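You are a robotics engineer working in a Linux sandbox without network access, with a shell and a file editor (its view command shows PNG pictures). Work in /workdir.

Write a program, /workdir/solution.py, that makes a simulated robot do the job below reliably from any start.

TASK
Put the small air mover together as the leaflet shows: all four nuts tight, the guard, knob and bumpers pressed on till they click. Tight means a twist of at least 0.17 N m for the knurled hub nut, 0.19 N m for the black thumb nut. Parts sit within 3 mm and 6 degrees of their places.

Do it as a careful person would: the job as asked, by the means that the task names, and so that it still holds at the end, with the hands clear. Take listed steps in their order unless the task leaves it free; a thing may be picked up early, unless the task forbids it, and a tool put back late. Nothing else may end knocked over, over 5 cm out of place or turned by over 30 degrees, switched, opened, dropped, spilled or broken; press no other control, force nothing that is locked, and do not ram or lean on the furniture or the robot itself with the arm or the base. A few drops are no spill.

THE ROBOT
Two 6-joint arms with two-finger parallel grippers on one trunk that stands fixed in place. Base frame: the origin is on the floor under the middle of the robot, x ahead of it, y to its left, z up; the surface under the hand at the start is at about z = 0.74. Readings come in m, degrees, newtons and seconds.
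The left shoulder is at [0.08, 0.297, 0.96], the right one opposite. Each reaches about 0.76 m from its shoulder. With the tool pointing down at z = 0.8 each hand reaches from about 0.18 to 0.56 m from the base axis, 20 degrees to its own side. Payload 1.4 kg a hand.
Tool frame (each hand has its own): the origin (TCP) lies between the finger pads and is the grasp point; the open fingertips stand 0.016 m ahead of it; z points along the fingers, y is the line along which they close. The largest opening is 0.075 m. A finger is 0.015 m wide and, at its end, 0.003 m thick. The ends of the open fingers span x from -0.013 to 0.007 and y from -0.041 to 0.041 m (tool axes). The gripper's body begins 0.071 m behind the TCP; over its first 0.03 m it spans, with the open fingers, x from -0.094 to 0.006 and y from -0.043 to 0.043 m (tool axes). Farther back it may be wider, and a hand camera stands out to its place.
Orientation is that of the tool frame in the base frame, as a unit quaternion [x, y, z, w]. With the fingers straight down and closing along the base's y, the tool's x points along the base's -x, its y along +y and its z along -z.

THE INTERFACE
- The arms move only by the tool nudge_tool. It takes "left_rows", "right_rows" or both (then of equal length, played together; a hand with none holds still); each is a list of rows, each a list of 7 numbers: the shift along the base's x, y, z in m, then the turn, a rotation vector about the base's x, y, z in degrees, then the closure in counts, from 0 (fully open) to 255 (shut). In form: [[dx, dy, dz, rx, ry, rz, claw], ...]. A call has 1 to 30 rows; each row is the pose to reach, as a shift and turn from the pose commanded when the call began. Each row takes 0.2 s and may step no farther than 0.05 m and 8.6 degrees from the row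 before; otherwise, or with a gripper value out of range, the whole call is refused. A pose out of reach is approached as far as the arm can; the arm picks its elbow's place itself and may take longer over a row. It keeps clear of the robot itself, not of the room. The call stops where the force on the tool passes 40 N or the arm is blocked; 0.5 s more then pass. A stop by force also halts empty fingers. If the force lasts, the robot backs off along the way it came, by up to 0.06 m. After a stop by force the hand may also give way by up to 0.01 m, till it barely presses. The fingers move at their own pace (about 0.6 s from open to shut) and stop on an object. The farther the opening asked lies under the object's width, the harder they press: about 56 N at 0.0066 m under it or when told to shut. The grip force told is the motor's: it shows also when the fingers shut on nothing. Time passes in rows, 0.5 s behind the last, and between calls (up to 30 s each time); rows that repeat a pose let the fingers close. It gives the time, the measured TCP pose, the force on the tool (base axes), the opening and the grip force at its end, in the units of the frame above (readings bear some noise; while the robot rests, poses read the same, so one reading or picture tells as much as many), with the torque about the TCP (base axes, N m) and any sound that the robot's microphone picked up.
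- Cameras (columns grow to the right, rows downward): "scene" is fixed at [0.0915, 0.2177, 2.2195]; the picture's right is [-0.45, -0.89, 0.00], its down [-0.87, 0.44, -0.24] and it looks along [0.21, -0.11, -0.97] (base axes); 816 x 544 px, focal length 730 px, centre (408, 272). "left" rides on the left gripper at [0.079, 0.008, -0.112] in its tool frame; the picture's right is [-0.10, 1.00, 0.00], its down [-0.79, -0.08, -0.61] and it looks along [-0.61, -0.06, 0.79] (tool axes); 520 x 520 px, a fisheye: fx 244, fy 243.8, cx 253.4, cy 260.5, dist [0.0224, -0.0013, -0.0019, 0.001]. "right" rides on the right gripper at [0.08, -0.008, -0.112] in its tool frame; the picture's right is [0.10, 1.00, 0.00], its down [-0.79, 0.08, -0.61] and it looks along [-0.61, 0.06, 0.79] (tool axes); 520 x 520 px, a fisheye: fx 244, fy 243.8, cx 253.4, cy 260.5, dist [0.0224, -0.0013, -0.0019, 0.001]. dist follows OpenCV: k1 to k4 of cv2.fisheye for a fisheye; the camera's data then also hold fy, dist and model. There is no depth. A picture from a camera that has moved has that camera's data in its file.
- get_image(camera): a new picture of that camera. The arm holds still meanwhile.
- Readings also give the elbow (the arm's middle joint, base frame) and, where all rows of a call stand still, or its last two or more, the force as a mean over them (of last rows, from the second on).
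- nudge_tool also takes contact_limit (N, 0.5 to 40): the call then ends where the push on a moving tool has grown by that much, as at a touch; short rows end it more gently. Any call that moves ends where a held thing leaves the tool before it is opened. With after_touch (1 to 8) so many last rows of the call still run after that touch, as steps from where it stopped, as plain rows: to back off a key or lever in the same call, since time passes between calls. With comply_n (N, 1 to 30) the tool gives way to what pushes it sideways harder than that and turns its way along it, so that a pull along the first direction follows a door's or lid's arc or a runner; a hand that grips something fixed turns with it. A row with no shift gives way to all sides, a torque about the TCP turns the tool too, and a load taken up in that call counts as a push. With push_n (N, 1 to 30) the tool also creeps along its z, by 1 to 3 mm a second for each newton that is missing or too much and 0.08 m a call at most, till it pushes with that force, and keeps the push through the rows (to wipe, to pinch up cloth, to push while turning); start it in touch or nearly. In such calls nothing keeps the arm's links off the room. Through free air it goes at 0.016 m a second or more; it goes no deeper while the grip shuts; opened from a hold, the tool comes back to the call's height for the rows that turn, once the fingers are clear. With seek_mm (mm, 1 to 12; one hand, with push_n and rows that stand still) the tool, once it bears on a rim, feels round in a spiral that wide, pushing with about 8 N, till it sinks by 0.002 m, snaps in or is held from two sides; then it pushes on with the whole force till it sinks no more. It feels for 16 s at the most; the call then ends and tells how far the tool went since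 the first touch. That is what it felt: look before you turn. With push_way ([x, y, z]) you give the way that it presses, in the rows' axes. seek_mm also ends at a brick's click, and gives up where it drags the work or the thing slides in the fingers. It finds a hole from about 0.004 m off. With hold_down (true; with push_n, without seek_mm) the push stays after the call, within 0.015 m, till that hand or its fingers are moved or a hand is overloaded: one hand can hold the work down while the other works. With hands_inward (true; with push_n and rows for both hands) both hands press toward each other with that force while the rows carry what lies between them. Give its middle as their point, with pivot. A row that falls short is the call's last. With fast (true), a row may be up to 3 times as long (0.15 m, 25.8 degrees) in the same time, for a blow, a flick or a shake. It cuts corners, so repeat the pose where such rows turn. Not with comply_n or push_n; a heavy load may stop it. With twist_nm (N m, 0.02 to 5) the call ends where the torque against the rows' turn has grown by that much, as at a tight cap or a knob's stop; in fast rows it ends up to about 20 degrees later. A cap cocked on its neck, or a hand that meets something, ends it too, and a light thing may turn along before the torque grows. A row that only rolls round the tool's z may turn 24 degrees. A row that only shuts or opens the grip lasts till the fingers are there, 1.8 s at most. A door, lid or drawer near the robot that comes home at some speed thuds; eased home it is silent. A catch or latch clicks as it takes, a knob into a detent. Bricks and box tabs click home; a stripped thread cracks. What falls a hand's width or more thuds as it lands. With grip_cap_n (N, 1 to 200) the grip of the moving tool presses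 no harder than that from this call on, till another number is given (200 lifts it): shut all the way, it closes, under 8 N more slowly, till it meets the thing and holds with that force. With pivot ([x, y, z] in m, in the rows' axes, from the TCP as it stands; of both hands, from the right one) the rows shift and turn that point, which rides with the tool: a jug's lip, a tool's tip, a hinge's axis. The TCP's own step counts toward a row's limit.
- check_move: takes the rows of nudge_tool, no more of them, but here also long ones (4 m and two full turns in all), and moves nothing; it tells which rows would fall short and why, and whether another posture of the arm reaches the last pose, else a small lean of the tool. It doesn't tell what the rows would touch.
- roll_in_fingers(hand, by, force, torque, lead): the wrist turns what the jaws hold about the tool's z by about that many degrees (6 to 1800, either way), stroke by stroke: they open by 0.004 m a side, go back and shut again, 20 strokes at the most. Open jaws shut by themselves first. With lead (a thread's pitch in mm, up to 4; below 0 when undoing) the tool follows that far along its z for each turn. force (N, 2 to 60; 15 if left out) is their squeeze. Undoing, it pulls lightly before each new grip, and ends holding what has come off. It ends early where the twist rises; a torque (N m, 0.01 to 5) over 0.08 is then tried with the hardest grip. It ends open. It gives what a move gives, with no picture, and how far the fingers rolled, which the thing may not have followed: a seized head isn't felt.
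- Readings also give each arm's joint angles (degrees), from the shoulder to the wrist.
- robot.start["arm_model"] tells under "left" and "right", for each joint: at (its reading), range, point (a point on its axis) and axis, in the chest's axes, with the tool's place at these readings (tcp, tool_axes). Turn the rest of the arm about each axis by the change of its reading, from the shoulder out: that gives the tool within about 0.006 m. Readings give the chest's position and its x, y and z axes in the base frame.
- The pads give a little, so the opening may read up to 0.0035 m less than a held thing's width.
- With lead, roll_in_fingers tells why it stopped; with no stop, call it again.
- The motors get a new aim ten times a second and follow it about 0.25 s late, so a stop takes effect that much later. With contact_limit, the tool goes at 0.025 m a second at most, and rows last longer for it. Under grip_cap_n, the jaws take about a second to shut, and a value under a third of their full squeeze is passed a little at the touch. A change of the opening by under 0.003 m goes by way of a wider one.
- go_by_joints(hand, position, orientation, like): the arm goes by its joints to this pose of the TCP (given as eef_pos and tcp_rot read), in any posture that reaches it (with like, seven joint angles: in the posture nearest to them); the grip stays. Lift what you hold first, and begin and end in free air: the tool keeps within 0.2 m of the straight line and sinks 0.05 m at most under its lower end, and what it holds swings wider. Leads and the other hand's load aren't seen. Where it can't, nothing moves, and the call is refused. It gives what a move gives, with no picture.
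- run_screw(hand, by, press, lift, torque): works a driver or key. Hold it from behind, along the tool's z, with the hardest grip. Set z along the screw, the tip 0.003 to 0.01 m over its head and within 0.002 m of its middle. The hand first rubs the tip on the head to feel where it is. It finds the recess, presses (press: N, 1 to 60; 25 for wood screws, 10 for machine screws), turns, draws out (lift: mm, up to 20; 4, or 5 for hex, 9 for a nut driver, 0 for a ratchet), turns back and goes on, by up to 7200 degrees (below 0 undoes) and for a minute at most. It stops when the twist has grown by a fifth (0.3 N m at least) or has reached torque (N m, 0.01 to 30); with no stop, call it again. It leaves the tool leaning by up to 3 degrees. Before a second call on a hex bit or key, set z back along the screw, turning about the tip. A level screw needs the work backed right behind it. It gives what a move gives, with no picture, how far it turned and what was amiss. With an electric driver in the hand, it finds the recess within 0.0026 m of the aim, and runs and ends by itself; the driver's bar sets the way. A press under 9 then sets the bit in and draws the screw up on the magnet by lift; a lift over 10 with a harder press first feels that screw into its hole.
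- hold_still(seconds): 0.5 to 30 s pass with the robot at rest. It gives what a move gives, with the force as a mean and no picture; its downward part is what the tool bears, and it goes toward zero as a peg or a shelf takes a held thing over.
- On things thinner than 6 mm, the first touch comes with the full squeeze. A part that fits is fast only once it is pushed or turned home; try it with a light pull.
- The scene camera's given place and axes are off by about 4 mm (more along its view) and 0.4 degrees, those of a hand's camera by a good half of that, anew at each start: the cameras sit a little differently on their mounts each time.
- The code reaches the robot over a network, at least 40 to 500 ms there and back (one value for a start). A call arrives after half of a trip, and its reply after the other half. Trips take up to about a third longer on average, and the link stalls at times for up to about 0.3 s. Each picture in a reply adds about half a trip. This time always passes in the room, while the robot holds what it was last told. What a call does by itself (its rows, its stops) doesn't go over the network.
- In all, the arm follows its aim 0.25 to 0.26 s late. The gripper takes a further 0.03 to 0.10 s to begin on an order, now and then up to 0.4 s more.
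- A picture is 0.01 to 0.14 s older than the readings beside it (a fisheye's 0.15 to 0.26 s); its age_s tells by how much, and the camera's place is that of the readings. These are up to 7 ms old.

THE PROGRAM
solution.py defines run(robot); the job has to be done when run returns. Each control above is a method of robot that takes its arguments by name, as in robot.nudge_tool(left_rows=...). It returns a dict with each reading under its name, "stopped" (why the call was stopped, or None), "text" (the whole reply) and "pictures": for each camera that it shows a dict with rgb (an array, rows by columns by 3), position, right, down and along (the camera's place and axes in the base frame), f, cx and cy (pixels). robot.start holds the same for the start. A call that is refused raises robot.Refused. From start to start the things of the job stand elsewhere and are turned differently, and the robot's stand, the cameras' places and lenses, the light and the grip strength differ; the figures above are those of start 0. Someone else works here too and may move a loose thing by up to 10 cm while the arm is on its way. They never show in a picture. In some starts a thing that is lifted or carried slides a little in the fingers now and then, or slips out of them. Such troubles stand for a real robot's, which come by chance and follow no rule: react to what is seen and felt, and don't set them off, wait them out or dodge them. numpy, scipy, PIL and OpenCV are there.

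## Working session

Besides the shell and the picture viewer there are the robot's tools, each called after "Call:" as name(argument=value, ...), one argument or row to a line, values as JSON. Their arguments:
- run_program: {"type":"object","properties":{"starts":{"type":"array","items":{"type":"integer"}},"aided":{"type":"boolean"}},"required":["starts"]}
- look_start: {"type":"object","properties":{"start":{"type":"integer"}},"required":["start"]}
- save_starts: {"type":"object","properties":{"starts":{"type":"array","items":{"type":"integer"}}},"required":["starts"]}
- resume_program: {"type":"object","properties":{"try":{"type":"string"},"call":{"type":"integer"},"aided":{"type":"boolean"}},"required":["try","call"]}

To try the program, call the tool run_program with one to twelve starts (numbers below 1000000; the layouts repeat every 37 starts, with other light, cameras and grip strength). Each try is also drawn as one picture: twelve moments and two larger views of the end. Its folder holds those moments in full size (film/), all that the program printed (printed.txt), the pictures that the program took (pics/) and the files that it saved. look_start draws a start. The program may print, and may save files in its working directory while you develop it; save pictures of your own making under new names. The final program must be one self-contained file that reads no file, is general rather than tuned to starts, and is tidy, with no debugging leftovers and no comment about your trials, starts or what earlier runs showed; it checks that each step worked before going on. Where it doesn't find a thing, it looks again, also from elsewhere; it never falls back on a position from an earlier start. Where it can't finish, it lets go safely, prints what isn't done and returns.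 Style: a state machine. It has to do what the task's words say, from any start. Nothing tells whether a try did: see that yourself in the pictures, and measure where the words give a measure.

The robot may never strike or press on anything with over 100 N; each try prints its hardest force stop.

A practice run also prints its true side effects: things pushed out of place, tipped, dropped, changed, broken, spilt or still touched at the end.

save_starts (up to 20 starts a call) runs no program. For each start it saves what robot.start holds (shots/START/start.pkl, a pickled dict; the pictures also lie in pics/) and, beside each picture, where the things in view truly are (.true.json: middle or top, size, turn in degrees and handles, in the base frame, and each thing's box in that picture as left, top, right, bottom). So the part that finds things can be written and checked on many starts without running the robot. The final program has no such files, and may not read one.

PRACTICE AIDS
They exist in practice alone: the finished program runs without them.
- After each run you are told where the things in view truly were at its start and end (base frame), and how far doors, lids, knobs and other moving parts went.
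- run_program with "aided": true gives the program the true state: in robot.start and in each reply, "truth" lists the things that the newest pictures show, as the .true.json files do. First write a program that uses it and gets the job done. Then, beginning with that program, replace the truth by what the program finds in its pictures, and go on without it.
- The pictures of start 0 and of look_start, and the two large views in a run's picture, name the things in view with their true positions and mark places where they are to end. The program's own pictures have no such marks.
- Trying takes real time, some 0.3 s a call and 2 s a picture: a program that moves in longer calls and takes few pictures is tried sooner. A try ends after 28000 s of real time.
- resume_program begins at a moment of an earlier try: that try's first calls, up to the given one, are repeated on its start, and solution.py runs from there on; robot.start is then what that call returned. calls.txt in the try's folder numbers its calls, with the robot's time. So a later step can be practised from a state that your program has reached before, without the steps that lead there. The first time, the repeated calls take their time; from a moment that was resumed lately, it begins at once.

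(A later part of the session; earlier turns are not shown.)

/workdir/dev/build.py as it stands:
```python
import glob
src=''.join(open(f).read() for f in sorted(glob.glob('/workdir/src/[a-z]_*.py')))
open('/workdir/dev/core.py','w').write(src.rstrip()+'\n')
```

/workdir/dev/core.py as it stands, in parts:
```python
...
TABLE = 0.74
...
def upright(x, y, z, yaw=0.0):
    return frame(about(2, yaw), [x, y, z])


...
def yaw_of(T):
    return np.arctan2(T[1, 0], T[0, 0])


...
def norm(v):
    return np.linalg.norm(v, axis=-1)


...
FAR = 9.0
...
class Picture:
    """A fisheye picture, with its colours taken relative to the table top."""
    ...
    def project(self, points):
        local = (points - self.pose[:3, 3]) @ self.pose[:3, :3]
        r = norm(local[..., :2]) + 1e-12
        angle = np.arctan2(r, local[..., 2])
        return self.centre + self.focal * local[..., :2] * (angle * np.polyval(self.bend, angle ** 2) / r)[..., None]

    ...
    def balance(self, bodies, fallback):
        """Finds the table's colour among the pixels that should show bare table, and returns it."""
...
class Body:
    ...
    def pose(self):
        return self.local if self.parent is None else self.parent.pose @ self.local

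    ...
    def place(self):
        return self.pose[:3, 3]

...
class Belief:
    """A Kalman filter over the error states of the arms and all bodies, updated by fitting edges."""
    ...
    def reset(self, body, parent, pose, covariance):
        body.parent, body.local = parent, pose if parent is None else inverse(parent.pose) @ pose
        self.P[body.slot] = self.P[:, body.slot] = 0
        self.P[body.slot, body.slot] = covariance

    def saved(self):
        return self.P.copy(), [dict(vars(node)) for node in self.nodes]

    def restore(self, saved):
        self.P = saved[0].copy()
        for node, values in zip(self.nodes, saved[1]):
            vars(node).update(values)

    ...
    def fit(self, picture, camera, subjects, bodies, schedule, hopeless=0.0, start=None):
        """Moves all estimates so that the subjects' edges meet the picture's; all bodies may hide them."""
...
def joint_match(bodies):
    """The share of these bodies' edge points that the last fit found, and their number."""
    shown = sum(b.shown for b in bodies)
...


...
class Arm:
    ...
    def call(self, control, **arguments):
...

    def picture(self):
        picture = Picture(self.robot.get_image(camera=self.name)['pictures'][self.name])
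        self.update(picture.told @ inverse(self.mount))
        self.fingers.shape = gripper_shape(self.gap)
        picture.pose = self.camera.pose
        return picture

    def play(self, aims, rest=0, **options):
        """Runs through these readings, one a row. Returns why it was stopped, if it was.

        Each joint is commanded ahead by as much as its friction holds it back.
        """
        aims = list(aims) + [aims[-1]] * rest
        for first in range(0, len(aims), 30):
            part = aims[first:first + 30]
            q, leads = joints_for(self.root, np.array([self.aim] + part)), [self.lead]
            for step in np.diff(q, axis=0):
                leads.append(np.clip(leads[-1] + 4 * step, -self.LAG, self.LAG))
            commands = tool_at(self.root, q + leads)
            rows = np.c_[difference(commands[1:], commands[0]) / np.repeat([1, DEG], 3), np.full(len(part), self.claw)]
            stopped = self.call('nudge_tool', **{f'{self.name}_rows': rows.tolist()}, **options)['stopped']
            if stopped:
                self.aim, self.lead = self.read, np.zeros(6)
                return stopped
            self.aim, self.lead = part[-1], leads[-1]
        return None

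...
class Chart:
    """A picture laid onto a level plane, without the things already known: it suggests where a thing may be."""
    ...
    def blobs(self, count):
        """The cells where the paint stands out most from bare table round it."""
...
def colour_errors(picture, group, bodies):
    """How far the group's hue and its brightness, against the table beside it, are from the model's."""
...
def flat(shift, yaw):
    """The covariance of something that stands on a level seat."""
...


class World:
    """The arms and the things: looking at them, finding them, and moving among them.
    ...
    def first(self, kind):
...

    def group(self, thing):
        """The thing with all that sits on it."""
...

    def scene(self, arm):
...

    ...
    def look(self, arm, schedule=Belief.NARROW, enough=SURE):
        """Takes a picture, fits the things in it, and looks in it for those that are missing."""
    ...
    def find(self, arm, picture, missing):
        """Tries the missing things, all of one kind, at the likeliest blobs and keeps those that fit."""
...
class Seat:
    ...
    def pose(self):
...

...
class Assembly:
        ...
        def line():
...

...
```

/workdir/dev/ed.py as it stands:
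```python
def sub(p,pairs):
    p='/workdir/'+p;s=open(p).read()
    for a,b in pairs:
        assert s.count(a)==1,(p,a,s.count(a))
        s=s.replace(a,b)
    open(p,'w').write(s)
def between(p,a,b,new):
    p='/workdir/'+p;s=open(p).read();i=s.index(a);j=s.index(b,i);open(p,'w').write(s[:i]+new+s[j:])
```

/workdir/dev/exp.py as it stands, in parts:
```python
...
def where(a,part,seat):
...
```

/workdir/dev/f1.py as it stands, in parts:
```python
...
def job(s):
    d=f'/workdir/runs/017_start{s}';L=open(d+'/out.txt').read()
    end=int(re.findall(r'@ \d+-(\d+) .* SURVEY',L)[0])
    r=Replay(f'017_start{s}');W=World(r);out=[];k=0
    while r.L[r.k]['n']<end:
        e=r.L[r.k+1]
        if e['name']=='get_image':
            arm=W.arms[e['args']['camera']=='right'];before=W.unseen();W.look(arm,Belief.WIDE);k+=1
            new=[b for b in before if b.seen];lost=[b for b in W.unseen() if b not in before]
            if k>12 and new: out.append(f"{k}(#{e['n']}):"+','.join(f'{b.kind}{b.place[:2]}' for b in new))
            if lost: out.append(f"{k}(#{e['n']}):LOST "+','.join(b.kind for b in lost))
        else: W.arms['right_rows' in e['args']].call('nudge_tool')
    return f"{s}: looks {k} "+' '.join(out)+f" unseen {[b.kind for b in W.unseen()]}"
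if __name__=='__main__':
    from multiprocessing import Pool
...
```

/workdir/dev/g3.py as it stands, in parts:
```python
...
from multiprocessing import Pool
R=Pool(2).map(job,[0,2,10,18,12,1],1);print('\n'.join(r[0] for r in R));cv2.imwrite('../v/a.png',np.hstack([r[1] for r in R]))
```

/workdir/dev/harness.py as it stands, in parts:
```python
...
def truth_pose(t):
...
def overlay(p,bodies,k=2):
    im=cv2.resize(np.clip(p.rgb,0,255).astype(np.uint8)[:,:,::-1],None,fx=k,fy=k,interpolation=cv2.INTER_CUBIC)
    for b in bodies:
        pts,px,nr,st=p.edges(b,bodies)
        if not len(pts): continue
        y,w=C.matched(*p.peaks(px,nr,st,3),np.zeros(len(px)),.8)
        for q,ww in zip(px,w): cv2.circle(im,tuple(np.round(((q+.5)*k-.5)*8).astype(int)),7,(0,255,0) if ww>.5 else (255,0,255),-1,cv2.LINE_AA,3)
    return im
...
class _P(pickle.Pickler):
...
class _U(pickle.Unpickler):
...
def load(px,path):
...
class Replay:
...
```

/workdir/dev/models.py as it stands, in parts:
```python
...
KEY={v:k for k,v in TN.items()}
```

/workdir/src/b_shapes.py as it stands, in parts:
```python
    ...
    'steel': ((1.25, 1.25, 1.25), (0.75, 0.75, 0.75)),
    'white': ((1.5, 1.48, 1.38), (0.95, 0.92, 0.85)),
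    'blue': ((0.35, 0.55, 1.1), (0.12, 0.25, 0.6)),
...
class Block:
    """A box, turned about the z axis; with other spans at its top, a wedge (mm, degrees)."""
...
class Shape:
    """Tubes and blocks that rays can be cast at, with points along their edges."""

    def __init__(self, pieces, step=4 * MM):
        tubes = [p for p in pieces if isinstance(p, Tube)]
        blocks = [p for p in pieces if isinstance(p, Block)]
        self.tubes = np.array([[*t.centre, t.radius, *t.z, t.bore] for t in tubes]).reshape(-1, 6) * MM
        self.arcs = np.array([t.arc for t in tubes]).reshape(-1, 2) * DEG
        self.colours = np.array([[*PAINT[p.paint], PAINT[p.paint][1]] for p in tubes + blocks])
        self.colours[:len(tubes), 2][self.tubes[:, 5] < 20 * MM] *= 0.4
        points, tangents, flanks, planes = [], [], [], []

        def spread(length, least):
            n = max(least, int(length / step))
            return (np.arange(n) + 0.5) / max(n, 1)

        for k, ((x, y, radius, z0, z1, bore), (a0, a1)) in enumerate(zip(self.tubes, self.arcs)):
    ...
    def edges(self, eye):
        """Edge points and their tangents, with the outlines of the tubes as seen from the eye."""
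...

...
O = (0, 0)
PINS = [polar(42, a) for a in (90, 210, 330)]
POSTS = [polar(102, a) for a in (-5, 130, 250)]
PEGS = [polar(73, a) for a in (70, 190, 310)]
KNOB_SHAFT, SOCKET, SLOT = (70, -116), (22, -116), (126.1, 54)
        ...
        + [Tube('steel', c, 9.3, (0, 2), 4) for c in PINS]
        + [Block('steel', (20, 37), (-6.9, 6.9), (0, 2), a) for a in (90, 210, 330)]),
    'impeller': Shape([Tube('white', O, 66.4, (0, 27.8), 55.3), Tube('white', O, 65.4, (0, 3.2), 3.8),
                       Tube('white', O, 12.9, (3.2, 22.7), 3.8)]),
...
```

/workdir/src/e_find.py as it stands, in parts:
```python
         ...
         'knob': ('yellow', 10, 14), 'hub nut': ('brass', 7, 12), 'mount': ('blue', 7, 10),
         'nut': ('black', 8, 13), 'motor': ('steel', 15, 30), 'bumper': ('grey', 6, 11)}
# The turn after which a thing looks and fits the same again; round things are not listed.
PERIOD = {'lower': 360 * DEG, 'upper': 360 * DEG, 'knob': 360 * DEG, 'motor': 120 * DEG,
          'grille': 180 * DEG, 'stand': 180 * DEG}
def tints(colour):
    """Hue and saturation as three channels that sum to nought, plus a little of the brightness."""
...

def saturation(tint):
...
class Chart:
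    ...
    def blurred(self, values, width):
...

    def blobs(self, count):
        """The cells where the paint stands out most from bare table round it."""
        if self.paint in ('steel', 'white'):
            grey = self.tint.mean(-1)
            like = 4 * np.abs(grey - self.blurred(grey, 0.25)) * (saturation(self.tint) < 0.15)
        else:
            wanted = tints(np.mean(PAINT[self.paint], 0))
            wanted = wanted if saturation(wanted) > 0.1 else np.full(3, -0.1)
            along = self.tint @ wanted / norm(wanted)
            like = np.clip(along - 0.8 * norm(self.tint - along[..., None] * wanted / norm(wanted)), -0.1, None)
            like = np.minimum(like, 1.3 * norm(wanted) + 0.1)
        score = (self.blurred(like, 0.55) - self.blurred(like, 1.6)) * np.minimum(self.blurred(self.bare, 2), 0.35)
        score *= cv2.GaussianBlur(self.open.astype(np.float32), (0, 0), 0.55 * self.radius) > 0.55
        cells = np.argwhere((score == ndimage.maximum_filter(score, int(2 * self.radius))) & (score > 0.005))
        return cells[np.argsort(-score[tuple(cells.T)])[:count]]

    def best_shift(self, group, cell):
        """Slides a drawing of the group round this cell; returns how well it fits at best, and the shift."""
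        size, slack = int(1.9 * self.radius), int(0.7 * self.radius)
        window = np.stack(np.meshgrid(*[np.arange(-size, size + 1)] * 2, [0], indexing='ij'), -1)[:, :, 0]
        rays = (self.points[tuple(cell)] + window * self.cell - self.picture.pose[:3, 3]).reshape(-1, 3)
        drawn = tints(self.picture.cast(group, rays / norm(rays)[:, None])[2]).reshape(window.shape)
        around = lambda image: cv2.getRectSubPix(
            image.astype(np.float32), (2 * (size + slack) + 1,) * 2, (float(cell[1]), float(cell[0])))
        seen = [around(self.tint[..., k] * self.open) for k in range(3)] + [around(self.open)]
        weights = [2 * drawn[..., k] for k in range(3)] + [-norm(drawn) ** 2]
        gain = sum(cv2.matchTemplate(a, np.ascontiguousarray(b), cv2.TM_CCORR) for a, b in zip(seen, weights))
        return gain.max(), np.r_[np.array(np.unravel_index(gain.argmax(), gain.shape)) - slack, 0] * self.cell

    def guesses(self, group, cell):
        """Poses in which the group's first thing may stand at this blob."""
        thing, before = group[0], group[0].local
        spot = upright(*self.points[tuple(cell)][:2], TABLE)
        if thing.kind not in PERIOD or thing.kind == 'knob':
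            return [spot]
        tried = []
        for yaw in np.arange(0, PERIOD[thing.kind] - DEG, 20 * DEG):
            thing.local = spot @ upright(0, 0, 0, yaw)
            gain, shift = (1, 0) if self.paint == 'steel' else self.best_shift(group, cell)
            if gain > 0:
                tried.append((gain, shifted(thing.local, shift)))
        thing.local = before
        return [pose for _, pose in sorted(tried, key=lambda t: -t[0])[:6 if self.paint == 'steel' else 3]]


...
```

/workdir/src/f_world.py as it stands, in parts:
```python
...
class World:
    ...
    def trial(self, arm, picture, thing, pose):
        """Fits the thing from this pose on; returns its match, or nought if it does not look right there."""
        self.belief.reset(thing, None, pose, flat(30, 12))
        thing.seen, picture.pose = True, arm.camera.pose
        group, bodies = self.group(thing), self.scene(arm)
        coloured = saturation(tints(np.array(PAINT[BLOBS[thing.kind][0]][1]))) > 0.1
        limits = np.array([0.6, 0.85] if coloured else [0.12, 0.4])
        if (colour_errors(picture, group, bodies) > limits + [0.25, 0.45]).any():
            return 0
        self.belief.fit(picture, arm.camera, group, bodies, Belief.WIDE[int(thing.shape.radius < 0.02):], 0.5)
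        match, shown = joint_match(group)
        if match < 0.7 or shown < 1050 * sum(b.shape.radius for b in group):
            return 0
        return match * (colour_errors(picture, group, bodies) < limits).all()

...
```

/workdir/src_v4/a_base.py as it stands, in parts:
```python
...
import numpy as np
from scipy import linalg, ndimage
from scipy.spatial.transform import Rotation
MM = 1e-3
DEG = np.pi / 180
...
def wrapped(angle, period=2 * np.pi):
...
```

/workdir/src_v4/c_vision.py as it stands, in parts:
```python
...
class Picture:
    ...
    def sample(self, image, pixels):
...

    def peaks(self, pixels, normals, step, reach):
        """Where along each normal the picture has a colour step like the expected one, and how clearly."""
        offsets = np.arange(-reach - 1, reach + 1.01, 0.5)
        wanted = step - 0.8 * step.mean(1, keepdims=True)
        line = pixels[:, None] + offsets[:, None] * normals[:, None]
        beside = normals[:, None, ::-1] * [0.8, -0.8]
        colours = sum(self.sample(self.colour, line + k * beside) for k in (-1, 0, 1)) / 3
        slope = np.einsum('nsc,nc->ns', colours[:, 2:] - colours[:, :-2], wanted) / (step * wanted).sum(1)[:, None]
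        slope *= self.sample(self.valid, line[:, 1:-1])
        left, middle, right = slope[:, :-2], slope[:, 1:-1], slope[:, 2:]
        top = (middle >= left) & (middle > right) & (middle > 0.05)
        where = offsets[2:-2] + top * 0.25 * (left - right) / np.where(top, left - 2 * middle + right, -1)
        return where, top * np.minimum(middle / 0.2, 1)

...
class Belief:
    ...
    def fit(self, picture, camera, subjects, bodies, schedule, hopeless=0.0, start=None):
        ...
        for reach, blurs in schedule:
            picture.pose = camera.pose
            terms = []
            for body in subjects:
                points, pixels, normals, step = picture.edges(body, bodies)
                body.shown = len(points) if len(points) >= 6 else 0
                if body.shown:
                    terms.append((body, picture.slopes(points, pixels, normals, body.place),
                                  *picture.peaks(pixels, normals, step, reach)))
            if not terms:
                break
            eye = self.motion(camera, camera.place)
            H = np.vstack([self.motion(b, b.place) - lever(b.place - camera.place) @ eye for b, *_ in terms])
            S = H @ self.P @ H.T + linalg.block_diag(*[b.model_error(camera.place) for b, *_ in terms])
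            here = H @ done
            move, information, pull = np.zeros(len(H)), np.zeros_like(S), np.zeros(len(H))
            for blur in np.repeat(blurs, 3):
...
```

```bash
cd /workdir/dev; cat > f2.py <<'E'
from harness import *
from core import *
import re,sys
def job(a):
    s,kind=a
    d=f'/workdir/runs/017_start{s}';L=open(d+'/out.txt').read()
    end=int(re.findall(r'@ \d+-(\d+) .* SURVEY',L)[0])
    r=Replay(f'017_start{s}');W=World(r);out=[];k=0;ims=[];TT=None
    for e in r.L:
        t=[t for t in e['r'].get('truth',[]) if KEY.get(t['name'])==kind]
        if t: TT=truth_pose(t[0])[1];break
    while r.L[r.k]['n']<end and k<14:
        e=r.L[r.k+1]
        if e['name']=='get_image':
            arm=W.arms[e['args']['camera']=='right'];p=W.look(arm,Belief.WIDE);k+=1;b=W.first(kind)
            if b.seen: break
            px=p.project(TT[:3,3]+[0,0,.02]);dist=norm(TT[:3,3]-p.pose[:3,3])
            if dist<.46 and norm(px-260)<250:
                ch=Chart(p,W.scene(arm),kind,0);cells=ch.blobs(8);ds=[norm(ch.points[tuple(c)][:2]-TT[:2,3]) for c in cells]
                rank=[(i,round(x*1e3)) for i,x in enumerate(ds) if x<.04]
                sv=W.belief.saved();W.belief.reset(b,None,TT,flat(30,12));b.seen=True;g=W.group(b);bs=W.scene(arm);p.pose=arm.camera.pose
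                c0=colour_errors(p,g,bs);W.belief.fit(p,arm.camera,g,bs,Belief.WIDE,.5);m,sh=joint_match(g);c1=colour_errors(p,g,bs)
                im=overlay(p,bs,3);im=cv2.getRectSubPix(im,(250,250),tuple(map(float,px*3)))[::-1,::-1].copy();cv2.putText(im,f"{s} {e['n']}",(3,14),0,.5,(0,255,255),1);ims.append(im)
                out.append(f"  {s} #{e['n']} d{dist:.2f} rank{rank} c0{c0} m{m:.2f}/{sh} need{1050*sum(x.shape.radius for x in g):.0f} c1{c1} moved{norm(b.place-TT[:3,3])*1e3:.0f}")
                W.belief.restore(sv)
        else: W.arms['right_rows' in e['args']].call('nudge_tool')
    return '\n'.join(out),ims
if __name__=='__main__':
    from multiprocessing import Pool
    R=Pool(2).map(job,[(3,'motor'),(13,'motor'),(15,'motor'),(6,'stand'),(10,'stand'),(2,'bumper')][:5],1);print('\n'.join(r[0] for r in R))
    ims=sum((r[1] for r in R),[]);ims+=[ims[0]*0]*(-len(ims)%6);cv2.imwrite('../v/a.png',np.vstack([np.hstack(ims[i:i+6]) for i in range(0,len(ims),6)]))
E
export OMP_NUM_THREADS=1 OPENBLAS_NUM_THREADS=1; time python f2.py
```

```text
multiprocessing.pool.RemoteTraceback: 
"""
Traceback (most recent call last):
  File "/workdir/dev/f2.py", line 17, in job
    px=p.project(TT[:3,3]+[0,0,.02]);dist=norm(TT[:3,3]-p.pose[:3,3])
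                 ~~^^^^^^
TypeError: 'NoneType' object is not subscriptable
"""

The above exception was the direct cause of the following exception:

Traceback (most recent call last):
  File "/workdir/dev/f2.py", line 30, in <module>
    R=Pool(2).map(job,[(3,'motor'),(13,'motor'),(15,'motor'),(6,'stand'),(10,'stand'),(2,'bumper')][:5],1);print('\n'.join(r[0] for r in R))
TypeError: 'NoneType' object is not subscriptable

real	1m0.436s
user	1m34.200s
sys	0m4.079s
```

View /workdir/v/a.png

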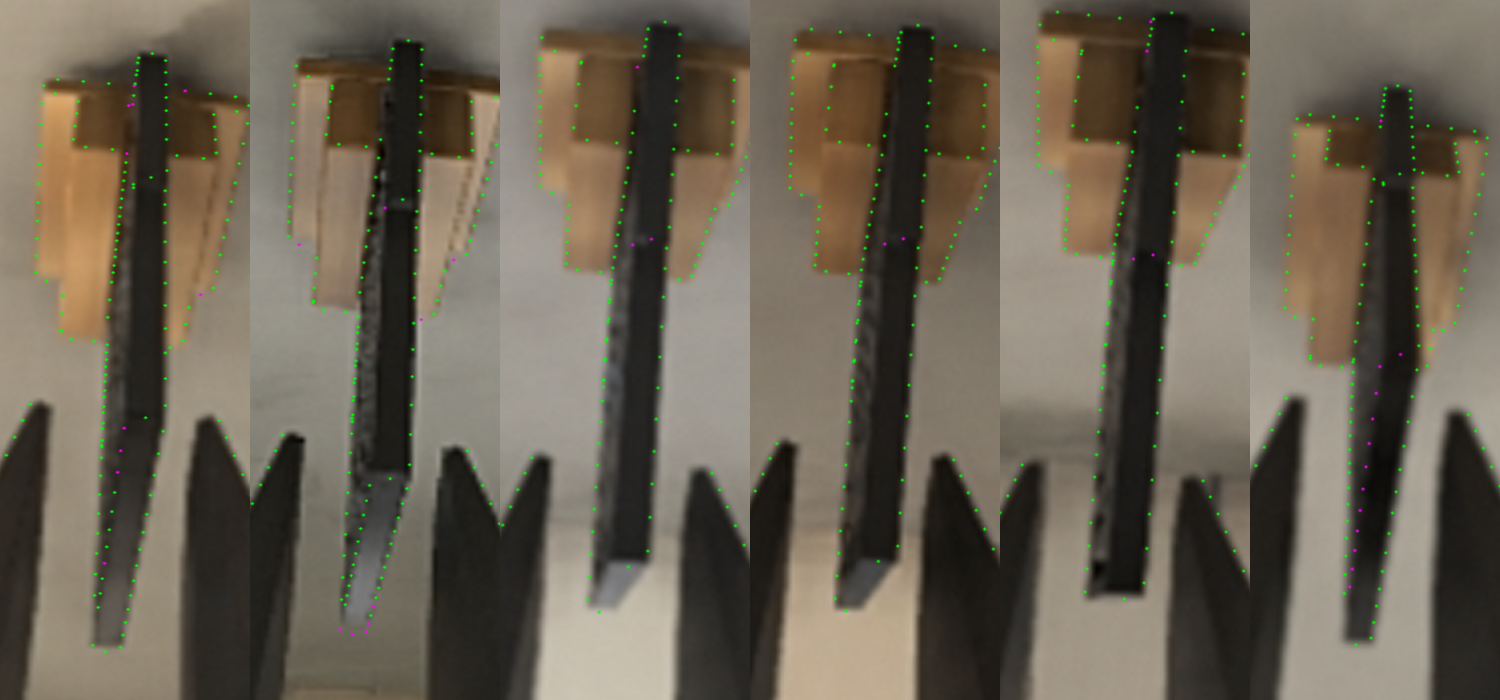

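```bash
cd /workdir/dev; grep -n KEY models.py | head -3; cat > f3.py <<'E'
from harness import *
from harness import _P,_U
from core import *
import re,sys,io
class P2(_P):
    def persistent_id(s,o): return 'robot' if isinstance(o,Replay) else _P.persistent_id(s,o)
def job(s):
    d=f'/workdir/runs/017_start{s}';L=open(d+'/out.txt').read()
    end=int(re.findall(r'@ \d+-(\d+) .* SURVEY',L)[0])
    r=Replay(f'017_start{s}');W=World(r);out=[];k=0;TT={}
    for e in r.L:
        if e['n']>end: break
        for t in e['r'].get('truth',[]):
            if t['name'] in KEY: TT.setdefault(t['name'],truth_pose(t))
    while r.L[r.k]['n']<end and k<18:
        e=r.L[r.k+1]
        if e['name']=='get_image':
            ai=int(e['args']['camera']=='right');arm=W.arms[ai];p=W.look(arm,Belief.WIDE);k+=1
            for a in W.arms: a.reply={k:v for k,v in a.reply.items() if k!='pictures'}
            f=io.BytesIO();P2(f).dump(W)
            out.append(dict(s=s,n=e['n'],k=k,arm=ai,data=list(e['r']['pictures'].values())[0],W=f.getvalue(),truth=list(TT.values())))
        else: W.arms['right_rows' in e['args']].call('nudge_tool')
    pickle.dump(out,open(f'../tmp/det{s}.pkl','wb'))
if __name__=='__main__':
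    from multiprocessing import Pool
    Pool(2).map(job,[0,1,2,3,6,8,10,12,13,15,18,19],1)
E
export OMP_NUM_THREADS=1 OPENBLAS_NUM_THREADS=1; time python f3.py; du -sh ../tmp; df -h /workdir | tail -1
```

```text
56:KEY={v:k for k,v in TN.items()}
255M	../tmp
/dev/vda        252G  8.0G   74G  10% /
real	2m33.009s
user	4m48.378s
sys	0m8.543s
```

```bash
cd /workdir/dev; python build.py; cat > f4.py <<'E'
from harness import *
from harness import _U
from core import *
import sys,io
def items(s):
    for d in pickle.load(open(f'../tmp/det{s}.pkl','rb')):
        u=_U(io.BytesIO(d['W']));u.px=None;W=u.load();arm=W.arms[d['arm']]
        if not arm.fingers.seen: continue
        p=Picture(d['data']);p.pose=arm.camera.pose;p.balance(W.scene(arm),arm.grey)
        yield d,W,arm,p
def job(a):
    s,kind=a;out=[]
    for d,W,arm,p in items(s):
        tr=[T for k,T in d['truth'] if k==('grille' if kind=='stand' else kind)];tr=[upright(*T[:2,3],TABLE,yaw_of(T)) for T in tr]
        bs=[b for b in W.things if b.kind==kind]
        for b in bs: W.belief.reset(b,None,upright(-FAR,0,TABLE),flat(1,1));b.seen=False
        sv=W.belief.saved();t0=time.process_time();W.find(arm,p,list(bs));dt=time.process_time()-t0;got=[b.place.copy() for b in bs if b.seen];W.belief.restore(sv)
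        for g in got:
            if min(norm(T[:2,3]-g[:2]) for T in tr)>.025: out.append(dict(s=s,n=d['n'],false=g))
        for T in tr:
            p.pose=arm.camera.pose;px=p.project(T[:3,3]+[0,0,.02]);dist=norm(T[:3,3]-p.pose[:3,3]);ok=any(norm(T[:2,3]-g[:2])<.025 for g in got)
            if not(dist<.44 and norm(px-260)<235): continue
            b=bs[0];ch=Chart(p,W.scene(arm),kind,0);cells=ch.blobs(8);ds=[norm(ch.points[tuple(c)][:2]-T[:2,3]) for c in cells]
            rank=[(i,round(x*1e3)) for i,x in enumerate(ds) if x<.04]
            W.belief.reset(b,None,T,flat(30,12));b.seen=True;g=W.group(b);sc=W.scene(arm)
            c0=colour_errors(p,g,sc);W.belief.fit(p,arm.camera,g,sc,Belief.WIDE,.5);m,sh=joint_match(g);c1=colour_errors(p,g,sc);need=1050*sum(x.shape.radius for x in g)
            im=None
            if not ok:
                im=overlay(p,sc,3);im=cv2.getRectSubPix(im,(250,250),tuple(map(float,px*3)))[::-1,::-1].copy();cv2.putText(im,f"{s} {d['n']}",(3,14),0,.5,(0,255,255),1)
            out.append(dict(s=s,n=d['n'],k=d['k'],ok=ok,dist=dist,rank=rank,c0=c0,m=m,sh=sh,need=need,c1=c1,moved=norm(b.place-T[:3,3]),im=im,dt=dt))
            W.belief.restore(sv)
    return out
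if __name__=='__main__':
    from multiprocessing import Pool
    kind=sys.argv[1];SS=[0,1,2,3,6,8,10,12,13,15,18,19]
    R=sum(Pool(2).map(job,[(s,kind) for s in SS],1),[]);pickle.dump(R,open(f'../tmp/f4_{kind}.pkl','wb'))
    print('false',[(r['s'],r['n'],r['false']) for r in R if 'false' in r]);R=[r for r in R if 'false' not in r]
    print(' '.join(f"{s}:"+''.join('.Y'[r['ok']] for r in R if r['s']==s) for s in SS),'cpu',np.mean([r['dt'] for r in R]))
    bad=[r for r in R if not r['ok'] and r['sh']>r['need']*.8]
    if len(sys.argv)>2:
      for r in bad[:30]: print(f"{r['s']} #{r['n']} d{r['dist']:.2f} {r['rank']} c0{r['c0']} m{r['m']:.2f}/{r['sh']}>{r['need']:.0f} c1{r['c1']} mv{r['moved']*1e3:.0f}")
    ims=[r['im'] for r in bad[:24]]
    if ims: ims+=[ims[0]*0]*(-len(ims)%6);cv2.imwrite('../v/a.png',np.vstack([np.hstack(ims[i:i+6]) for i in range(0,len(ims),6)]))
E
export OMP_NUM_THREADS=1 OPENBLAS_NUM_THREADS=1; time python f4.py motor v
```

```text
false []
0:..Y. 1:. 2:..Y. 3:. 6:.YY. 8:.Y 10:.YY 12:.Y 13:.. 15:.... 18:Y. 19:YYY cpu 0.7452392672499999
0 #3 d0.42 [(3, 36), (5, 32)] c0[0.02 0.46] m0.41/141>71 c1[0.01 0.48] mv9
0 #5 d0.34 [(1, 33)] c0[0.01 0.46] m0.53/155>71 c1[0.01 0.47] mv1
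0 #20 d0.30 [(1, 23)] c0[0.01 0.37] m0.74/152>71 c1[0.01 0.39] mv6
1 #18 d0.28 [(0, 33)] c0[0.03 0.19] m0.86/165>71 c1[0.02 0.14] mv5
2 #5 d0.42 [(0, 34)] c0[0.04 0.44] m0.51/147>71 c1[0.02 0.37] mv7
2 #20 d0.30 [(0, 15)] c0[0.03 0.4 ] m0.72/152>71 c1[0.03 0.41] mv3
2 #37 d0.43 [(5, 36), (6, 37)] c0[0.01 0.37] m0.59/124>71 c1[0.01 0.37] mv3
3 #22 d0.29 [(0, 16)] c0[0.04 0.33] m0.69/150>71 c1[0.03 0.32] mv2
6 #5 d0.41 [(0, 18), (1, 31)] c0[0.01 0.32] m0.57/148>71 c1[0.01 0.41] mv11
8 #20 d0.33 [(1, 7)] c0[0.03 0.3 ] m0.64/154>71 c1[0.03 0.29] mv4
10 #17 d0.28 [(4, 23)] c0[0.02 0.21] m0.80/134>71 c1[0.01 0.18] mv5
12 #18 d0.35 [(0, 5)] c0[0.01 0.14] m0.83/132>71 c1[0.02 0.02] mv8
13 #17 d0.30 [(4, 26)] c0[0.04 0.49] m0.66/151>71 c1[0.04 0.55] mv5
13 #19 d0.33 [(4, 31)] c0[0.03 0.49] m0.38/150>71 c1[0.02 0.63] mv12
15 #4 d0.41 [(2, 30)] c0[0.01 0.33] m0.68/145>71 c1[0.02 0.31] mv4
15 #17 d0.30 [(2, 5)] c0[0.02 0.44] m0.49/150>71 c1[0.01 0.44] mv8
15 #19 d0.36 [(0, 23)] c0[0.04 0.34] m0.51/134>71 c1[0.02 0.36] mv9
15 #34 d0.42 [(1, 36), (2, 24)] c0[0.02 0.32] m0.65/100>71 c1[0.02 0.32] mv2
18 #21 d0.35 [(1, 17)] c0[0.04 0.3 ] m0.71/141>71 c1[0.05 0.28] mv2
real	1m4.279s
user	1m59.137s
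sys	0m1.103s
```

View /workdir/v/a.png

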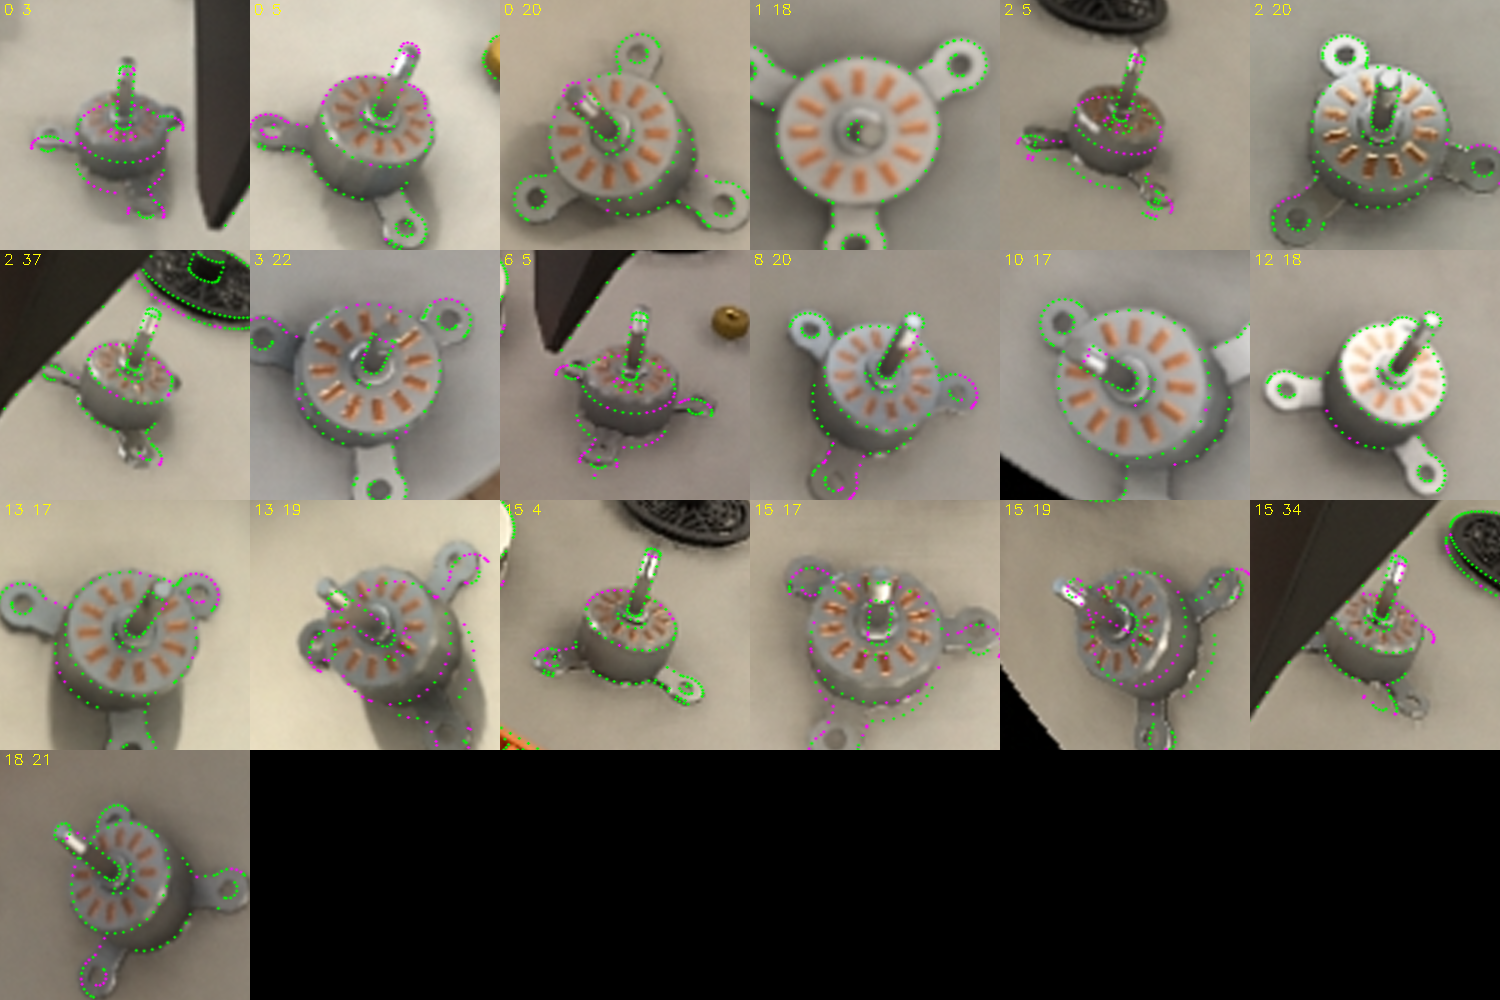

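```bash
cd /workdir/dev; python - <<'E'
from ed import *
sub('src/a_base.py',[("    'white': (","    'copper': ((1.3, 0.85, 0.55), (1.3, 0.85, 0.55)),\n    'white': (")])
sub('src/b_shapes.py',[
('''with points along their edges."""

    def __init__(self, pieces, step=4 * MM):
''','''with points along their edges.

    A shiny shape may look lighter or darker than what is behind it.
    """

    def __init__(self, pieces, shiny=False):
        self.shiny = shiny
'''),
("int(length / step))","int(length / (4 * MM)))"),
("for a in (90, 210, 330)]),\n    'impeller'","for a in (90, 210, 330)]\n        + [Block('copper', (12.4, 20.5), (-1.7, 1.7), (22.3, 22.4), a) for a in range(0, 360, 30)], shiny=True),\n    'impeller'"),
])
sub('src/c_vision.py',[
("def peaks(self, pixels, normals, step, reach):","def peaks(self, pixels, normals, step, reach, shiny=False):"),
("        slope *= self.sample(self.valid, line[:, 1:-1])\n","        slope = np.where(shiny & (np.ptp(step, axis=1)[:, None] < 0.2), np.abs(slope), slope) * self.sample(self.valid, line[:, 1:-1])\n"),
("*picture.peaks(pixels, normals, step, reach)))","*picture.peaks(pixels, normals, step, reach, body.shape.shiny)))"),
])
sub('src/e_find.py',[
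("'motor': ('steel', 15, 30)","'motor': ('copper', 22, 22)"),
("if self.paint in ('steel', 'white'):","if self.paint == 'white':"),
("(1, 0) if self.paint == 'steel' else","(1, 0) if thing.shape.shiny else"),
("[:6 if self.paint == 'steel' else 3]","[:6 if thing.shape.shiny else 3]"),
])
sub('dev/harness.py',[("p.peaks(px,nr,st,3)","p.peaks(px,nr,st,3,*[True][:getattr(b.shape,'shiny',0)])")])
E
python build.py; export OMP_NUM_THREADS=1 OPENBLAS_NUM_THREADS=1; time python f4.py motor v
```

```text
false []
0:..Y. 1:. 2:..Y. 3:. 6:.YY. 8:.Y 10:.YY 12:.Y 13:.. 15:.... 18:Y. 19:YYY cpu 0.6510046650625005
0 #3 d0.42 [(3, 36), (5, 32)] c0[0.02 0.46] m0.41/141>71 c1[0.01 0.48] mv9
0 #5 d0.34 [(1, 33)] c0[0.01 0.46] m0.53/155>71 c1[0.01 0.47] mv1
0 #20 d0.30 [(1, 23)] c0[0.01 0.37] m0.74/152>71 c1[0.01 0.39] mv6
1 #18 d0.28 [(0, 33)] c0[0.03 0.19] m0.86/165>71 c1[0.02 0.14] mv5
2 #5 d0.42 [(0, 34)] c0[0.04 0.44] m0.51/147>71 c1[0.02 0.37] mv7
2 #20 d0.30 [(0, 15)] c0[0.03 0.4 ] m0.72/152>71 c1[0.03 0.41] mv3
2 #37 d0.43 [(5, 36), (6, 37)] c0[0.01 0.37] m0.59/124>71 c1[0.01 0.37] mv3
3 #22 d0.29 [(0, 16)] c0[0.04 0.33] m0.69/150>71 c1[0.03 0.32] mv2
6 #5 d0.41 [(0, 18), (1, 31)] c0[0.01 0.32] m0.57/148>71 c1[0.01 0.41] mv11
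8 #20 d0.33 [(1, 7)] c0[0.03 0.3 ] m0.64/154>71 c1[0.03 0.29] mv4
10 #17 d0.28 [(4, 23)] c0[0.02 0.21] m0.80/134>71 c1[0.01 0.18] mv5
12 #18 d0.35 [(0, 5)] c0[0.01 0.14] m0.83/132>71 c1[0.02 0.02] mv8
13 #17 d0.30 [(4, 26)] c0[0.04 0.49] m0.66/151>71 c1[0.04 0.55] mv5
13 #19 d0.33 [(4, 31)] c0[0.03 0.49] m0.38/150>71 c1[0.02 0.63] mv12
15 #4 d0.41 [(2, 30)] c0[0.01 0.33] m0.68/145>71 c1[0.02 0.31] mv4
15 #17 d0.30 [(2, 5)] c0[0.02 0.44] m0.49/150>71 c1[0.01 0.44] mv8
15 #19 d0.36 [(0, 23)] c0[0.04 0.34] m0.51/134>71 c1[0.02 0.36] mv9
15 #34 d0.42 [(1, 36), (2, 24)] c0[0.02 0.32] m0.65/100>71 c1[0.02 0.32] mv2
18 #21 d0.35 [(1, 17)] c0[0.04 0.3 ] m0.71/141>71 c1[0.05 0.28] mv2Traceback (most recent call last):
  File "<stdin>", line 2, in <module>
  File "/workdir/dev/ed.py", line 4, in sub
    assert s.count(a)==1,(p,a,s.count(a))
           ^^^^^^^^^^^^^
AssertionError: ('/workdir/src/a_base.py', "    'white': (", 0)

real	0m55.401s
user	1m46.910s
sys	0m0.788s
```

View /workdir/v/a.png

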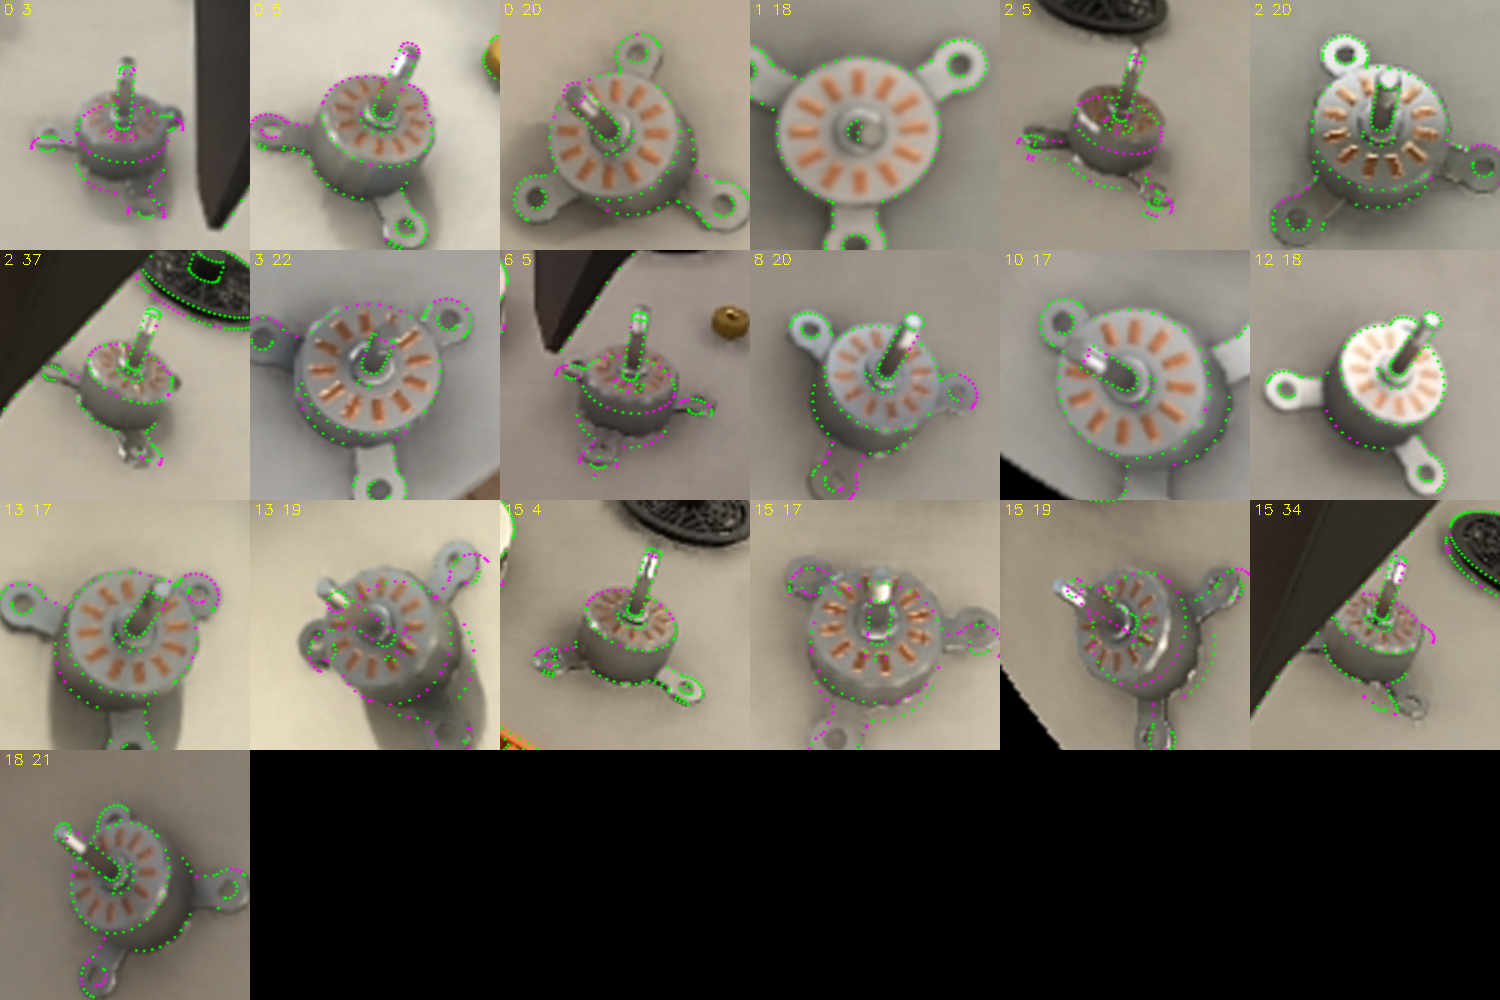

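```bash
cd /workdir/dev; python - <<'E' && python build.py && export OMP_NUM_THREADS=1 OPENBLAS_NUM_THREADS=1 && python f4.py motor v
from ed import *
sub('src/b_shapes.py',[("    'white': (","    'copper': ((1.3, 0.85, 0.55), (1.3, 0.85, 0.55)),\n    'white': ("),
('''with points along their edges."""

    def __init__(self, pieces, step=4 * MM):
''','''with points along their edges.

    A shiny shape may look lighter or darker than what is behind it.
    """

    def __init__(self, pieces, shiny=False):
        self.shiny = shiny
'''),
("int(length / step))","int(length / (4 * MM)))"),
("for a in (90, 210, 330)]),\n    'impeller'","for a in (90, 210, 330)]\n        + [Block('copper', (12.4, 20.5), (-1.7, 1.7), (22.3, 22.4), a) for a in range(0, 360, 30)], shiny=True),\n    'impeller'"),
])
sub('src/c_vision.py',[
("def peaks(self, pixels, normals, step, reach):","def peaks(self, pixels, normals, step, reach, shiny=False):"),
("        slope *= self.sample(self.valid, line[:, 1:-1])\n","        either_way = shiny & (np.ptp(step, axis=1) < 0.2)\n        slope = np.where(either_way[:, None], np.abs(slope), slope) * self.sample(self.valid, line[:, 1:-1])\n"),
("*picture.peaks(pixels, normals, step, reach)))","*picture.peaks(pixels, normals, step, reach, body.shape.shiny)))"),
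])
sub('src/e_find.py',[
("'motor': ('steel', 15, 30)","'motor': ('copper', 22, 22)"),
("if self.paint in ('steel', 'white'):","if self.paint == 'white':"),
("(1, 0) if self.paint == 'steel' else","(1, 0) if thing.shape.shiny else"),
("[:6 if self.paint == 'steel' else 3]","[:6 if thing.shape.shiny else 3]"),
])
sub('dev/harness.py',[("p.peaks(px,nr,st,3)","p.peaks(px,nr,st,3,*[True][:b.shape.shiny])"),("OFFS={","C.Shape.shiny=False\nOFFS={")])
E
```

```text
false []
0:.... 1:Y 2:.... 3:. 6:.... 8:.. 10:... 12:.. 13:.. 15:.... 18:.. 19:... cpu 0.6793920817500001
0 #3 d0.42 [] c0[0.03 0.45] m0.60/309>71 c1[0.02 0.42] mv2
0 #5 d0.34 [(5, 17), (6, 16)] c0[0.02 0.45] m0.79/329>71 c1[0.01 0.45] mv3
0 #14 d0.31 [] c0[0.04 0.14] m0.84/316>71 c1[0.04 0.15] mv3
0 #20 d0.30 [(3, 9)] c0[0.01 0.37] m0.84/323>71 c1[0.02 0.37] mv5
2 #5 d0.42 [(5, 11)] c0[0.02 0.4 ] m0.63/290>71 c1[0.02 0.37] mv7
2 #20 d0.30 [(4, 12)] c0[0.01 0.39] m0.85/324>71 c1[0.02 0.38] mv3
2 #22 d0.35 [] c0[0.02 0.27] m0.85/323>71 c1[0.02 0.3 ] mv1
2 #37 d0.43 [(5, 23)] c0[0.01 0.36] m0.69/289>71 c1[0.01 0.31] mv6
3 #22 d0.29 [(4, 4)] c0[0.01 0.3 ] m0.85/322>71 c1[0.01 0.32] mv2
6 #5 d0.41 [] c0[0.01 0.3 ] m0.73/310>71 c1[0.01 0.33] mv4
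6 #20 d0.33 [] c0[0.05 0.07] m0.85/317>71 c1[0.04 0.04] mv1
6 #22 d0.41 [] c0[0.03 0.18] m0.84/329>71 c1[0.03 0.15] mv3
8 #20 d0.33 [] c0[0.04 0.27] m0.82/321>71 c1[0.07 0.25] mv4
8 #22 d0.34 [] c0[0.07 0.08] m0.84/304>71 c1[0.08 0.08] mv2
10 #17 d0.28 [(3, 13)] c0[0.01 0.22] m0.85/303>71 c1[0.02 0.17] mv4
10 #19 d0.34 [] c0[0.02 0.04] m0.79/321>71 c1[0.02 0.04] mv4
10 #21 d0.39 [] c0[0.03 0.04] m0.80/306>71 c1[0.03 0.08] mv4
12 #18 d0.35 [] c0[0.03 0.11] m0.84/299>71 c1[0.03 0.01] mv9
12 #20 d0.34 [] c0[0.03 0.02] m0.51/317>71 c1[0.04 0.1 ] mv13
13 #17 d0.30 [] c0[0.05 0.49] m0.84/320>71 c1[0.05 0.52] mv4
13 #19 d0.33 [] c0[0.05 0.45] m0.80/321>71 c1[0.06 0.54] mv3
15 #4 d0.41 [(5, 16)] c0[0.01 0.31] m0.80/312>71 c1[0.01 0.24] mv6
15 #17 d0.30 [] c0[0.03 0.43] m0.83/326>71 c1[0.03 0.43] mv1
15 #19 d0.36 [] c0[0.04 0.33] m0.82/314>71 c1[0.05 0.35] mv1
15 #34 d0.42 [(5, 15)] c0[0.01 0.32] m0.76/252>71 c1[0.02 0.3 ] mv4
18 #19 d0.31 [] c0[0.07 0.18] m0.84/322>71 c1[0.08 0.18] mv2
18 #21 d0.35 [] c0[0.05 0.28] m0.81/316>71 c1[0.05 0.26] mv3
19 #5 d0.37 [] c0[0.05 0.08] m0.83/311>71 c1[0.04 0.11] mv4
19 #14 d0.41 [] c0[0.04 0.05] m0.81/315>71 c1[0.04 0.07] mv3
19 #20 d0.37 [] c0[0.03 0.08] m0.77/232>71 c1[0.02 0.07] mv3
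```

```bash
cd /workdir/dev; python - <<'E' && python build.py && export OMP_NUM_THREADS=1 OPENBLAS_NUM_THREADS=1 && python f4.py motor v
from ed import *
sub('src/a_base.py',[("linalg, ndimage","linalg, ndimage, signal")])
sub('src/e_find.py',[("'motor': ('copper', 22, 22)","'motor': ('copper', 22, 12)")])
between('src/e_find.py','    def blobs(self','    def best_shift','''    def stains(self):
        """How much the paint stands out at each cell from bare table round it."""
        if self.paint == 'white':
            grey = self.tint.mean(-1)
            like = 4 * np.abs(grey - self.blurred(grey, 0.25)) * (saturation(self.tint) < 0.15)
        else:
            wanted = tints(np.mean(PAINT[self.paint], 0))
            wanted = wanted if saturation(wanted) > 0.1 else np.full(3, -0.1)
            along = self.tint @ wanted / norm(wanted)
            like = np.clip(along - 0.8 * norm(self.tint - along[..., None] * wanted / norm(wanted)), -0.1, None)
            like = np.minimum(like, 1.3 * norm(wanted) + 0.1)
        score = (self.blurred(like, 0.55) - self.blurred(like, 1.6)) * np.minimum(self.blurred(self.bare, 2), 0.35)
        return score * (cv2.GaussianBlur(self.open.astype(np.float32), (0, 0), 0.55 * self.radius) > 0.55)

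    @functools.cached_property
    def spokes(self):
        """How clearly the motor's twelve copper bars stand round each cell; the phase tells how they are turned."""
        x, y = np.mgrid[-9:10, -9:10] * self.cell
        ring = np.exp(12j * np.arctan2(y, x)) * (np.abs(np.hypot(x, y) - 16.5 * MM) < 4.5 * MM)
        red = np.clip(self.tint[..., 0] - self.tint[..., 2], -0.1, 0.3) * self.open
        return signal.fftconvolve(red, ring / np.abs(ring).sum(), 'same')

    def blobs(self, count):
        """The cells where the thing most likely is."""
        score = np.abs(self.spokes) - 0.01 if self.paint == 'copper' else self.stains()
        cells = np.argwhere((score == ndimage.maximum_filter(score, int(2 * self.radius))) & (score > 0.005))
        return cells[np.argsort(-score[tuple(cells.T)])[:count]]

''')
sub('src/e_find.py',[
("""            return [spot]
""","""            return [spot]
        if thing.kind == 'motor':
            return spot @ upright(0, 0, 0, np.angle(self.spokes[tuple(cell)]) / 12 + np.arange(4) * 30 * DEG)
"""),
("(1, 0) if thing.shape.shiny else ",""),("[:6 if thing.shape.shiny else 3]","[:3]")])
sub('src/f_world.py',[("Belief.WIDE[int(thing.shape.radius < 0.02):]","Belief.WIDE[thing.shape.radius < 0.02 or thing.kind == 'motor':]")])
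sub('dev/f4.py',[("rank=[(i,round(x*1e3)) for","rank=[(i,round(x*1e3),round(abs(ch.spokes[tuple(cells[i])]),3)) for"),
("if len(sys.argv)>2:","print('yaw err',[round(np.degrees(r['dy'])) for r in R if r['ok']])\n    if len(sys.argv)>2:"),
("got=[b.place.copy() for b in bs if b.seen];","got=[b.place.copy() for b in bs if b.seen];gy=yaw_of(bs[0].pose);"),
("im=im,dt=dt","im=im,dt=dt,dy=wrapped(gy-yaw_of(T),PERIOD.get(kind,1e-9))")])
E
```

```text
false []
0:.YYY 1:Y 2:.YY. 3:Y 6:YYY. 8:YY 10:YYY 12:YY 13:YY 15:YYYY 18:YY 19:YY. cpu 0.41338041140625015
yaw err [0, 0, 0, 0, 0, 0, 0, -1, 0, 0, 0, 0, 0, 0, 0, 0, 0, 0, 0, 0, 0, 0, 0, 0, 0, 0, 0]
0 #3 d0.42 [(0, 2, np.float64(0.015))] c0[0.03 0.45] m0.60/309>71 c1[0.02 0.42] mv2
2 #5 d0.42 [] c0[0.02 0.4 ] m0.63/290>71 c1[0.02 0.37] mv7
2 #37 d0.43 [(0, 8, np.float64(0.02))] c0[0.01 0.36] m0.69/289>71 c1[0.01 0.31] mv6
19 #20 d0.37 [] c0[0.03 0.08] m0.77/232>71 c1[0.02 0.07] mv3
```

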